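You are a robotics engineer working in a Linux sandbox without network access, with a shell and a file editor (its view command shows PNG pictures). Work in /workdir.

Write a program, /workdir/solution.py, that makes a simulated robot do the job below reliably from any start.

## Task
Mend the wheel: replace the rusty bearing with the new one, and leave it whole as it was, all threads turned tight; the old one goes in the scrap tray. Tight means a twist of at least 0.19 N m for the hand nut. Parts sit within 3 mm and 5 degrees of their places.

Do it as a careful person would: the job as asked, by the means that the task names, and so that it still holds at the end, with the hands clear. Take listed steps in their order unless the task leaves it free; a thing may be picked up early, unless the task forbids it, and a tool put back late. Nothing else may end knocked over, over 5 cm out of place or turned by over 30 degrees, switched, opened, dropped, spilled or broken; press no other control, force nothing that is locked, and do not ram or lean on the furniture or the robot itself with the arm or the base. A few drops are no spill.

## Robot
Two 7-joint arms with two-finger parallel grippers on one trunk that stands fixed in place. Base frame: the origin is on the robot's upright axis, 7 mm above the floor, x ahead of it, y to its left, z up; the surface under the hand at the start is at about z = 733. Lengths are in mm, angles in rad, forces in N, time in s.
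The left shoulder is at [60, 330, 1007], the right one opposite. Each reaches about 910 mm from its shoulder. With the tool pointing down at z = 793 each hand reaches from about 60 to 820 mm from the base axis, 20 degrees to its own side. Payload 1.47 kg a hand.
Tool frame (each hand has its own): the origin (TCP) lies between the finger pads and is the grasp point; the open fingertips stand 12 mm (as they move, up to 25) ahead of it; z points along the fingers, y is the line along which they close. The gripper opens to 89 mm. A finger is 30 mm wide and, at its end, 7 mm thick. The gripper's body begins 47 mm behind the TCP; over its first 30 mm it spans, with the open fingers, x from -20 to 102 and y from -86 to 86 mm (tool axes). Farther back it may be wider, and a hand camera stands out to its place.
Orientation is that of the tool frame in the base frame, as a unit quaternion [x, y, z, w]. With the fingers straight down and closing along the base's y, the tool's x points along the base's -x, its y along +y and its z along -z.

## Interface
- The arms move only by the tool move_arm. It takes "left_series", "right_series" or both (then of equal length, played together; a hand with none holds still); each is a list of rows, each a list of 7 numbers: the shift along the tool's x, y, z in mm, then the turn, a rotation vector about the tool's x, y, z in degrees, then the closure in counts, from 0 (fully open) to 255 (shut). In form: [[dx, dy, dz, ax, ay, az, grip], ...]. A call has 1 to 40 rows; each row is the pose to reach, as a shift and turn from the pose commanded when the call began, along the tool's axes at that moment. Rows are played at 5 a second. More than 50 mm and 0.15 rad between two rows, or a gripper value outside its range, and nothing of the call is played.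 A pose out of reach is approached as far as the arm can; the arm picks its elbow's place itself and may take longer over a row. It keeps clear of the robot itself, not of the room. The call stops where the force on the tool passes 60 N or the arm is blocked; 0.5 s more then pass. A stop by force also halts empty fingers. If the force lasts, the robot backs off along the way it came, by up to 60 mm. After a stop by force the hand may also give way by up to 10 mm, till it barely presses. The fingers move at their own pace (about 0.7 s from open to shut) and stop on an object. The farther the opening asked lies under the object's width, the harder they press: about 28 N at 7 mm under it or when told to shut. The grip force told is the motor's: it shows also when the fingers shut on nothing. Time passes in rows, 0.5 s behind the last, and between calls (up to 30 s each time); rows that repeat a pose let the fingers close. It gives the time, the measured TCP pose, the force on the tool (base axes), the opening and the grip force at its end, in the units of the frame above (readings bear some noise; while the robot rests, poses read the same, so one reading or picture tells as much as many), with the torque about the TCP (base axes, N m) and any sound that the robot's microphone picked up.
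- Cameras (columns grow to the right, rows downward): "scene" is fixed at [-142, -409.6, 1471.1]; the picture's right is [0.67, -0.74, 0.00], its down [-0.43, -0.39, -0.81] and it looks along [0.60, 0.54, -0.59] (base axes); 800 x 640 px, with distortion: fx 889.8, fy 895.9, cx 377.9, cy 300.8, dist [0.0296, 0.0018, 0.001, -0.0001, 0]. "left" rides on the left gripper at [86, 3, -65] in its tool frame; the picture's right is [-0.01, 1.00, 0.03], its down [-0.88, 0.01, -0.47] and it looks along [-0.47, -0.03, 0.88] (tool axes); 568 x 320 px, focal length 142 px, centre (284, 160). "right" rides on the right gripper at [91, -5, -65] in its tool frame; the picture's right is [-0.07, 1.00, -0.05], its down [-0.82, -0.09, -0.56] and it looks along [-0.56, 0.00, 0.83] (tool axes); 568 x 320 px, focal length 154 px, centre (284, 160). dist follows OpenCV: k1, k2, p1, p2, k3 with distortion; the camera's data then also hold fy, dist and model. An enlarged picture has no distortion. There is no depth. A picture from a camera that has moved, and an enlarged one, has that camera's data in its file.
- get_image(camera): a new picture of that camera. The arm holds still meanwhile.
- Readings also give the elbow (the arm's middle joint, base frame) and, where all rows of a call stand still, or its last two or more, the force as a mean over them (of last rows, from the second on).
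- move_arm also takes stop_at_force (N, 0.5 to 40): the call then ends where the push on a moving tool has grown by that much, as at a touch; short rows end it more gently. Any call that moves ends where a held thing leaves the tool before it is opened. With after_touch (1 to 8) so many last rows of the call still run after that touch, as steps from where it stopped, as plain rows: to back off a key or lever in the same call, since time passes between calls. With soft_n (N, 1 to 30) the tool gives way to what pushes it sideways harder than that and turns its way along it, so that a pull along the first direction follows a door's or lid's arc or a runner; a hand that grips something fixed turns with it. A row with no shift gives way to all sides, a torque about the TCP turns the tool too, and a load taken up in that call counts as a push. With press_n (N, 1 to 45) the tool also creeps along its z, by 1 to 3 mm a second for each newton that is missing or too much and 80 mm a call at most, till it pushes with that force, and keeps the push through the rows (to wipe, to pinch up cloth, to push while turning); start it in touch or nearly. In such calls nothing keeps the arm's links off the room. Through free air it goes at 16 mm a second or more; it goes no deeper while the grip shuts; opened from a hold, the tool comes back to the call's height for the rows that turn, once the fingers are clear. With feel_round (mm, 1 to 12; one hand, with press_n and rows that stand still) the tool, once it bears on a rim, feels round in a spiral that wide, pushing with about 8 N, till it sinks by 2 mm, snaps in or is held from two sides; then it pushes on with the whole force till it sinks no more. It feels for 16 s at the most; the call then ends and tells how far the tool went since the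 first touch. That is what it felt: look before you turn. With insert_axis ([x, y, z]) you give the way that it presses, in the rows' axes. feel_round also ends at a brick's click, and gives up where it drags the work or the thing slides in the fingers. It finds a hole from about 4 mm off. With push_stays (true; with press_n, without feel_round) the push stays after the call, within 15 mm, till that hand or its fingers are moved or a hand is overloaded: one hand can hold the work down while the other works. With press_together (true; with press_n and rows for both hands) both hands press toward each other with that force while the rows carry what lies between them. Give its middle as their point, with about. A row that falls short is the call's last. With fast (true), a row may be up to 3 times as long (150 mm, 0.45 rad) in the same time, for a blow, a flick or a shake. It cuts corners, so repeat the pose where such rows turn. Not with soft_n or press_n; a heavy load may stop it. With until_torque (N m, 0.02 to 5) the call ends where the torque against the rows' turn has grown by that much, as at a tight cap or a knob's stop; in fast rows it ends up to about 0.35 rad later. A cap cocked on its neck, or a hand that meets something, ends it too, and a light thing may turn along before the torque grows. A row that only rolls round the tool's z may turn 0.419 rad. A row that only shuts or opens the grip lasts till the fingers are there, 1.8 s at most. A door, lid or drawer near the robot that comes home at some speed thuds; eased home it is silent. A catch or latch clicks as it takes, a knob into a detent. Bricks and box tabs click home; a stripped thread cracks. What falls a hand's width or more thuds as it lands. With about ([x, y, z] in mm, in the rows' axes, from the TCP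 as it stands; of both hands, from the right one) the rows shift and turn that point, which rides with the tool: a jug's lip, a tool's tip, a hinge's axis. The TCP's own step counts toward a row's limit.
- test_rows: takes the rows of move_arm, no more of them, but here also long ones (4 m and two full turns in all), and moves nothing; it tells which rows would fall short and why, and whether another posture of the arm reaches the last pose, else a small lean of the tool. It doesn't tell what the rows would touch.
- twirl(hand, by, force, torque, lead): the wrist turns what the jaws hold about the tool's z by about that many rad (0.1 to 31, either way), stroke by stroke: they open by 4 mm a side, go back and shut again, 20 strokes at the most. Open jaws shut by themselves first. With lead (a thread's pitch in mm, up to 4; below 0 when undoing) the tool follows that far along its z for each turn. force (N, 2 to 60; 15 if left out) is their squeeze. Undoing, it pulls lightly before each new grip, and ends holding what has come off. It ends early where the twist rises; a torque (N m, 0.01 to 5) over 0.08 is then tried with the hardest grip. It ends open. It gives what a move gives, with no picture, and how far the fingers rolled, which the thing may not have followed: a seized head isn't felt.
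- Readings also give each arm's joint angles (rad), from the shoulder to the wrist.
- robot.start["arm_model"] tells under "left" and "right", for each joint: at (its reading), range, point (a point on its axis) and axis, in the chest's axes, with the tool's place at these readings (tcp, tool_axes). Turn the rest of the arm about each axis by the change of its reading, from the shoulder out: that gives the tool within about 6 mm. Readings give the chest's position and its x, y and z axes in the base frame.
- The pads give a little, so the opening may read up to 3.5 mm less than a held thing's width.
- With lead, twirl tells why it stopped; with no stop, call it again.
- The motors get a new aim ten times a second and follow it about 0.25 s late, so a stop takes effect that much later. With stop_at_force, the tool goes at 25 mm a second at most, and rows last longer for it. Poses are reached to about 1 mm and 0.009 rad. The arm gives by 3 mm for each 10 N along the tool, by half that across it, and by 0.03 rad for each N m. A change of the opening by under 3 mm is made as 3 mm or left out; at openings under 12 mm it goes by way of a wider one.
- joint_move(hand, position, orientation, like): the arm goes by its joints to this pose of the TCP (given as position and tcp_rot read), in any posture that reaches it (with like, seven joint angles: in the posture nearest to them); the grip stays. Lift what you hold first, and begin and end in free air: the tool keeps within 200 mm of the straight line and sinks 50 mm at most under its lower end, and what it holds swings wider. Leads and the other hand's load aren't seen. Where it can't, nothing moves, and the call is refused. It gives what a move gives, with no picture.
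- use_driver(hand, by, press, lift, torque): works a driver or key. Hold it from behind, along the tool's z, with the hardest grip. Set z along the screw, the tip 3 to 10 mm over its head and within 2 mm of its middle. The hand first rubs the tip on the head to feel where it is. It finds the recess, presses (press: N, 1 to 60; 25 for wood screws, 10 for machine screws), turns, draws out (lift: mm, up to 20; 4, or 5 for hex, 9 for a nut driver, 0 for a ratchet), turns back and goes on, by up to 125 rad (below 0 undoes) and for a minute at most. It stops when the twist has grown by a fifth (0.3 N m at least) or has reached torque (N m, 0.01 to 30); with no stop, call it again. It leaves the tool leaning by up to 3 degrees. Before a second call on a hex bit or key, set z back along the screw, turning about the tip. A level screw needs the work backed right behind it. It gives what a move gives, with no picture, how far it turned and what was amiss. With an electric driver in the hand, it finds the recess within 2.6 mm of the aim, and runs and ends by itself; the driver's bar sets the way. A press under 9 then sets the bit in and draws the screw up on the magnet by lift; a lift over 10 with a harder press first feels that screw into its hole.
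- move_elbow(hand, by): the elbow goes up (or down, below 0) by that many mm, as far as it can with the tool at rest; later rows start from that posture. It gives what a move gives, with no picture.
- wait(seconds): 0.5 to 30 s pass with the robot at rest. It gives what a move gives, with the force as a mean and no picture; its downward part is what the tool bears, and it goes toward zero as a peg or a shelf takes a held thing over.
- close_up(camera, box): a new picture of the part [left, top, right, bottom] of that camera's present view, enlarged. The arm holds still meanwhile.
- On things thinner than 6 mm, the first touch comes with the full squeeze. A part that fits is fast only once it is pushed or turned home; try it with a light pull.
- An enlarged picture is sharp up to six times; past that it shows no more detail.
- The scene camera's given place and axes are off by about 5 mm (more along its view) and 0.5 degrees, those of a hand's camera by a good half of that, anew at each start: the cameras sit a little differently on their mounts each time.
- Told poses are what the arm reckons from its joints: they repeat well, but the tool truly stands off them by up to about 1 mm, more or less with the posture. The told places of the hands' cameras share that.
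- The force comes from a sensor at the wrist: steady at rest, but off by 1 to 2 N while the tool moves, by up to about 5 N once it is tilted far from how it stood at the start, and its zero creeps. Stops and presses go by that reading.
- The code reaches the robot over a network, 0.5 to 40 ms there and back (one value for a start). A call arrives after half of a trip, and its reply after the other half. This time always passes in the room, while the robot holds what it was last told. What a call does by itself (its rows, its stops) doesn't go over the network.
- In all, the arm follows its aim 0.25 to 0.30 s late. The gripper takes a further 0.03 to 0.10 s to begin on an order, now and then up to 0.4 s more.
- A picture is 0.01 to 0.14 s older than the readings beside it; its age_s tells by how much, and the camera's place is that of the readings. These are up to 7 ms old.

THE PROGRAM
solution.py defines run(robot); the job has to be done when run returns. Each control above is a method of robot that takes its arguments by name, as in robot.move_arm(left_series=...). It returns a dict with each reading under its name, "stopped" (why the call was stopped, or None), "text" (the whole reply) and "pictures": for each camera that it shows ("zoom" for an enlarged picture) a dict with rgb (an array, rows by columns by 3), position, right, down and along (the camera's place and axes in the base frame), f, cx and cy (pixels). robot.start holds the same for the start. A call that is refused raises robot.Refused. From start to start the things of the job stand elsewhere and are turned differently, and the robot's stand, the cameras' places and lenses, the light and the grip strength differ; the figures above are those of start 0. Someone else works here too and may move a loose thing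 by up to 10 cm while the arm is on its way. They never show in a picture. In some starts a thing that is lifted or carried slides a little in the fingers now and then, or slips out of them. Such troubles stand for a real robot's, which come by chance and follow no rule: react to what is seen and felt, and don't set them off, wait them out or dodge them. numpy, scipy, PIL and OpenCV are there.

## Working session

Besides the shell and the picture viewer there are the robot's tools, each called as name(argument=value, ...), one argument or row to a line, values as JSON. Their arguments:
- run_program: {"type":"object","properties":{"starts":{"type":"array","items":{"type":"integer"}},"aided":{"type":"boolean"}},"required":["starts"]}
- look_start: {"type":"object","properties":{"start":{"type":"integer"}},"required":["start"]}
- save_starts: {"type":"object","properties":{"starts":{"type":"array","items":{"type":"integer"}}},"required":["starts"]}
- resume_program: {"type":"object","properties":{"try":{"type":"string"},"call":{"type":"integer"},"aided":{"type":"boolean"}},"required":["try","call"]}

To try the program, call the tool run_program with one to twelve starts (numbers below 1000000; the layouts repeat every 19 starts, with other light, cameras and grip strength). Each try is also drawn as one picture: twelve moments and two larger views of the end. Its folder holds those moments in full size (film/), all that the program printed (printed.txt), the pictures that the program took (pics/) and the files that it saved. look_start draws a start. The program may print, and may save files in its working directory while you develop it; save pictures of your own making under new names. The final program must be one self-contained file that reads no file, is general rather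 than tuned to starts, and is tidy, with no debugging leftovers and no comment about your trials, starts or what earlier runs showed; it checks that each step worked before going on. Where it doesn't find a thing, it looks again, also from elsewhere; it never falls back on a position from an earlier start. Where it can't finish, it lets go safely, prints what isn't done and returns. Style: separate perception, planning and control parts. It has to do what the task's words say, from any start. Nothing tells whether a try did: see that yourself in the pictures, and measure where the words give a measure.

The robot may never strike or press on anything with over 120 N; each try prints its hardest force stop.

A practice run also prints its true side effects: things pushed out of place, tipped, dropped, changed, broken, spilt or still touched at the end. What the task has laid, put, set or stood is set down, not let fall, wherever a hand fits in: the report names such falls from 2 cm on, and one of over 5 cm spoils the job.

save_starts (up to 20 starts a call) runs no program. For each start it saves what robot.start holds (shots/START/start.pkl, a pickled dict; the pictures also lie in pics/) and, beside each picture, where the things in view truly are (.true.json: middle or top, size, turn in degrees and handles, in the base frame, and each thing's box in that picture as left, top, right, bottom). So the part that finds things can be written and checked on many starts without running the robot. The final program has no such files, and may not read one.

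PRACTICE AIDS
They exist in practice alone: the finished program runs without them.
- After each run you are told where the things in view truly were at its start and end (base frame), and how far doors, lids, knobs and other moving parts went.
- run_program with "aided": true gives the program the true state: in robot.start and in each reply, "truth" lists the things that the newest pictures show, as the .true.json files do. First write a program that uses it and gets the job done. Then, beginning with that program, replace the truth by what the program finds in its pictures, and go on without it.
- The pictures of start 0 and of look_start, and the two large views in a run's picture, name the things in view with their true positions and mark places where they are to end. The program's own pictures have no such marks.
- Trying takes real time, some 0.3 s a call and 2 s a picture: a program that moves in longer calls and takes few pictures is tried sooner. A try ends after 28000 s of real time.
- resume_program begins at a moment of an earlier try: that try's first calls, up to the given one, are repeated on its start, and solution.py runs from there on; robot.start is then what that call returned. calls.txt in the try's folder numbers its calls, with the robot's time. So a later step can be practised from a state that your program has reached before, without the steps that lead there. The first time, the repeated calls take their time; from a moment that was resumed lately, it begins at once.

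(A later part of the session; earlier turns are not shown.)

```bash
cd /workdir && grep -v '^#[0-9]*    ' runs/011_start0/log.txt | cut -c1-190 | sed 's/np.float64//g; s/\([0-9]\.[0-9][0-9][0-9]\)[0-9]*/\1/g'
```

```text
#0 STEP t= 0.0
#16 far [492.71  55.84 731.23] 0.989 0.805
#16 tray [447.71 -79.16 761.23] 109 0.668 [(89, (282.5)), (179, (265.0)), (-91, (285.0)), (-10, (155.0))]
#19   cand [312.71  -9.16 731.23] left [312.44  -7.57 741.13] 1.0 0.83
#20   cand [312.71  -9.16 731.23] right [310.34  -6.52 741.13] 1.000 0.89
#21   cand [377.71 145.84 731.23] left [377.4  146.98 741.13] 0.999 0.19
#22   cand [377.71 145.84 731.23] right [376.33 145.6  741.13] 0.999 0.18
#23   cand [522.71 -14.16 731.23] left [542.88 -36.61 741.13] -0.999 0.27
#24   cand [522.71 -14.16 731.23] right [486.84 -20.89 741.13] -1.0 0.12
#25   cand [567.71  25.84 731.23] left [564.44  33.41 741.13] -1.0 0.15
#26   cand [567.71  25.84 731.23] right [550.35  64.02 741.13] 1.0 0.13
#27   cand [427.71 110.84 731.23] left [420.25 116.78 741.13] 0.999 0.16
#28   cand [427.71 110.84 731.23] right [406.89 122.17 741.13] -1.0 0.16
#29   cand [547.71 100.84 731.23] left [529.44  92.84 741.13] 0.999 0.09
#30   cand [547.71 100.84 731.23] right [536.16 137.74 741.13] -1.0 0.26
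#31   cand [452.71   5.84 731.23] left [480.39 -15.11 741.13] 0.999 0.17
#32   cand [452.71   5.84 731.23] right [455.56  19.68 741.13] -0.999 0.12
#33   cand [582.71  60.84 731.23] left [566.07  31.95 741.13] 1.0 0.16
#34   cand [582.71  60.84 731.23] right [566.08  80.12 741.13] 1.000 0.16
#35   cand [ 502.71 -134.16  731.23] left [ 466.54 -114.42  741.13] 0.999 0.15
#36   cand [ 502.71 -134.16  731.23] right [ 475.12 -121.76  741.13] -0.999 0.14
#37   cand [ 402.71 -144.16  731.23] left [ 394.12 -114.23  741.13] 1.0 0.14
#38   cand [ 402.71 -144.16  731.23] right [ 396.64 -105.77  741.13] -1.0 0.16
#39   cand [487.71 110.84 731.23] left [458.25  93.27 741.13] -0.999 0.12
#40   cand [487.71 110.84 731.23] right [476.65 119.32 741.13] 1.0 0.18
#40 STEP t= 11.1
#44 bench 731.229 1.670
#55 near [492.07  55.4  732.29] 0.987 0.845
#58 stack [492.04  55.4  732.9 ] 0.986 0.869 [0.09 2.63 1.26] [0.62 2.55 1.22] [-0.12 -0.06  0.35]
#58 STEP t= 54.5
#61 seat cap 0.279 0.94 warmth 1.12
#67 held cap [11.35  0.65 -7.66] 10.3 0.56
#70 set down cap [362.71  55.84 732.9 ] -152.167 16.307 bare False
#71 rise 0.226
#73 STEP t= 72.3
#76 seat nut 0.302 0.79 warmth 0.05
#82 held nut [ 0.21 -0.29 -0.03] -0.4 0.68
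#145 set down nut [412.71 225.84 732.9 ] 23.537 17.384 bare False
#146 rise 1.011
#148 STEP t= 182.7
#151 seat washer -0.181 0.9 warmth -0.01
#157 held washer [-0.56 -0.14  2.14] 4.1 0.46
#160 set down washer [322.71 215.84 732.9 ] -23.496 18.0 bare False
#161 rise 1.468
#163 STEP t= 199.8
#166 seat upper bearing 0.094 0.93 warmth -0.26
#172 held upper bearing [-0.57  0.15  0.61] 0.3 0.73
#175 set down upper bearing [302.71 105.84 732.9 ] -42.725 18.0 bare False
#176 rise 0.236
#178 STEP t= 217.5
#181 seat wheel 0.297 0.83 warmth 0.01
#187 held wheel [-0.72  0.09  0.5 ] 0.9 0.82
#190 set down wheel [542.71 235.84 732.9 ] -11.046 18.0 bare False
#191 rise 0.281
#193 STEP t= 236.4
#196 seat spacer 1.566 0.9 warmth 0.81
#202 held spacer [-1.   -0.05  1.21] -2.5 0.55
#205 set down spacer [322.71 -84.16 732.9 ] -57.608 18.0 bare False
#206 rise 0.433
#208 STEP t= 254.3
#211 seat lower bearing 0.730 0.74 warmth 0.91
#217 held rusty bearing [-0.9   0.02  0.69] -0.6 0.65
#220 tray [445.22 -76.32 762.9 ] 110.224 0.956
#222 set down rusty bearing [445.22 -76.32 736.9 ] -26.526 8.631 bare False
#223 rise 1.802
#225 STEP t= 279.0
#228 loose new bearing [311.03  -6.41 742.77] [0.7  0.11 1.64] 1.000 0.93 warmth 0.05
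#228 pick new bearing Pose(p=array([308.84,  -3.46, 761.01]), heading=(-53.266), tilt=40.0, roll=0.0) 18.0
#235 held new bearing [-1.32 -0.05  0.04] -0.7 0.88
#236 STEP t= 288.4
#239 held new bearing [-1.19  0.01  0.09] -0.8 0.83
#240 put on lower bearing -0.298
#245 seat lower bearing -0.287 0.88 warmth 0.06
#245 STEP t= 302.3
#248 loose spacer [322.83 -84.02 747.5 ] [0.12 0.14 0.  ] 0.999 0.94 warmth 1.05
#248 pick spacer Pose(p=array([322.83, -84.02, 773.04]), heading=(-57.587), tilt=0, roll=0.0) 18.0
#254 held spacer [-2.94 -0.    4.99] -3.5 0.89
#255 STEP t= 310.8
#258 held spacer [-2.24 -0.18  4.01] -3.6 0.81
#259 put on spacer -0.135
#264 seat spacer -0.528 0.91 warmth 0.72
#264 STEP t= 322.7
#267 loose wheel [541.78 236.46 758.55] [-0.93  0.61  0.  ] 0.999 0.84 warmth -0.0
#267 pick wheel Pose(p=array([541.78, 236.46, 788.29]), heading=(-10.997), tilt=0, roll=0.0) 18.0
#273 held wheel [-0.26  0.08  0.49] 0.6 0.89
#274 STEP t= 331.6
#277 held wheel [-0.28  0.3  -0.06] 1.2 0.87
#278 put on wheel -0.181
#283 seat wheel -0.578 0.85 warmth 0.01
#283 STEP t= 343.8
#286 loose upper bearing [302.9  106.34 742.77] [0.19 0.5  0.  ] -0.999 0.89 warmth -0.02
#286 pick upper bearing Pose(p=array([302.9 , 106.34, 769.02]), heading=(-52.639), tilt=0, roll=0.0) 17.846
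#292 held upper bearing [0.03 0.21 0.08] -0.3 0.87
#293 STEP t= 352.5
#296 held upper bearing [0.13 0.24 0.31] -0.1 0.81
#297 put on upper bearing 0.964
#302 seat upper bearing 2.011 0.94 warmth -0.3
#302 STEP t= 362.6
#305 loose washer [322.97 215.68 734.87] [ 0.26 -0.17  0.  ] 1.000 0.94 warmth -0.01
#305 pick washer Pose(p=array([322.97, 215.68, 755.87]), heading=(-23.507), tilt=0, roll=0.0) 18.0
#312 held washer [-0.92  0.23  1.48] 0.6 0.78
#313 STEP t= 372.6
#316 held washer [-0.03  0.02  0.92] -0.1 0.71
#317 put on washer 0.929
#322 seat washer 0.400 0.91 warmth -0.01
#322 STEP t= 382.4
#325 loose nut [414.48 226.72 739.31] [1.77 0.87 0.  ] 1.0 0.7 warmth 0.05
#325 pick nut Pose(p=array([414.48, 226.72, 758.66]), heading=(23.568), tilt=0, roll=0.0) 17.387
#332 held nut [ 0.76 -0.28 -1.12] -3.0 0.73
#333 STEP t= 392.3
#336 held nut [ 0.12  0.12 -0.87] -2.8 0.6
#337 put on nut 9.090
#343 thread True
#353 thread True
#363 thread True
#373 thread True
#383 thread True
#393 thread True
#403 thread True
#415 seat nut 0.277 0.77 warmth 0.04
#415 STEP t= 515.8
#418 loose cap [362.94  56.71 742.77] [0.23 0.86 0.  ] 0.999 0.98 warmth 1.2
#418 pick cap Pose(p=array([362.94,  56.71, 760.25]), heading=(-152.055), tilt=0, roll=0.0) 16.307
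#424 held cap [-0.25  0.02  0.07] 0.1 0.84
#425 STEP t= 526.7
#428 held cap [-0.41  0.07 -0.06] 0.3 0.69
#429 put on cap -0.229
#430 real 507.875 cpu 24.585
```

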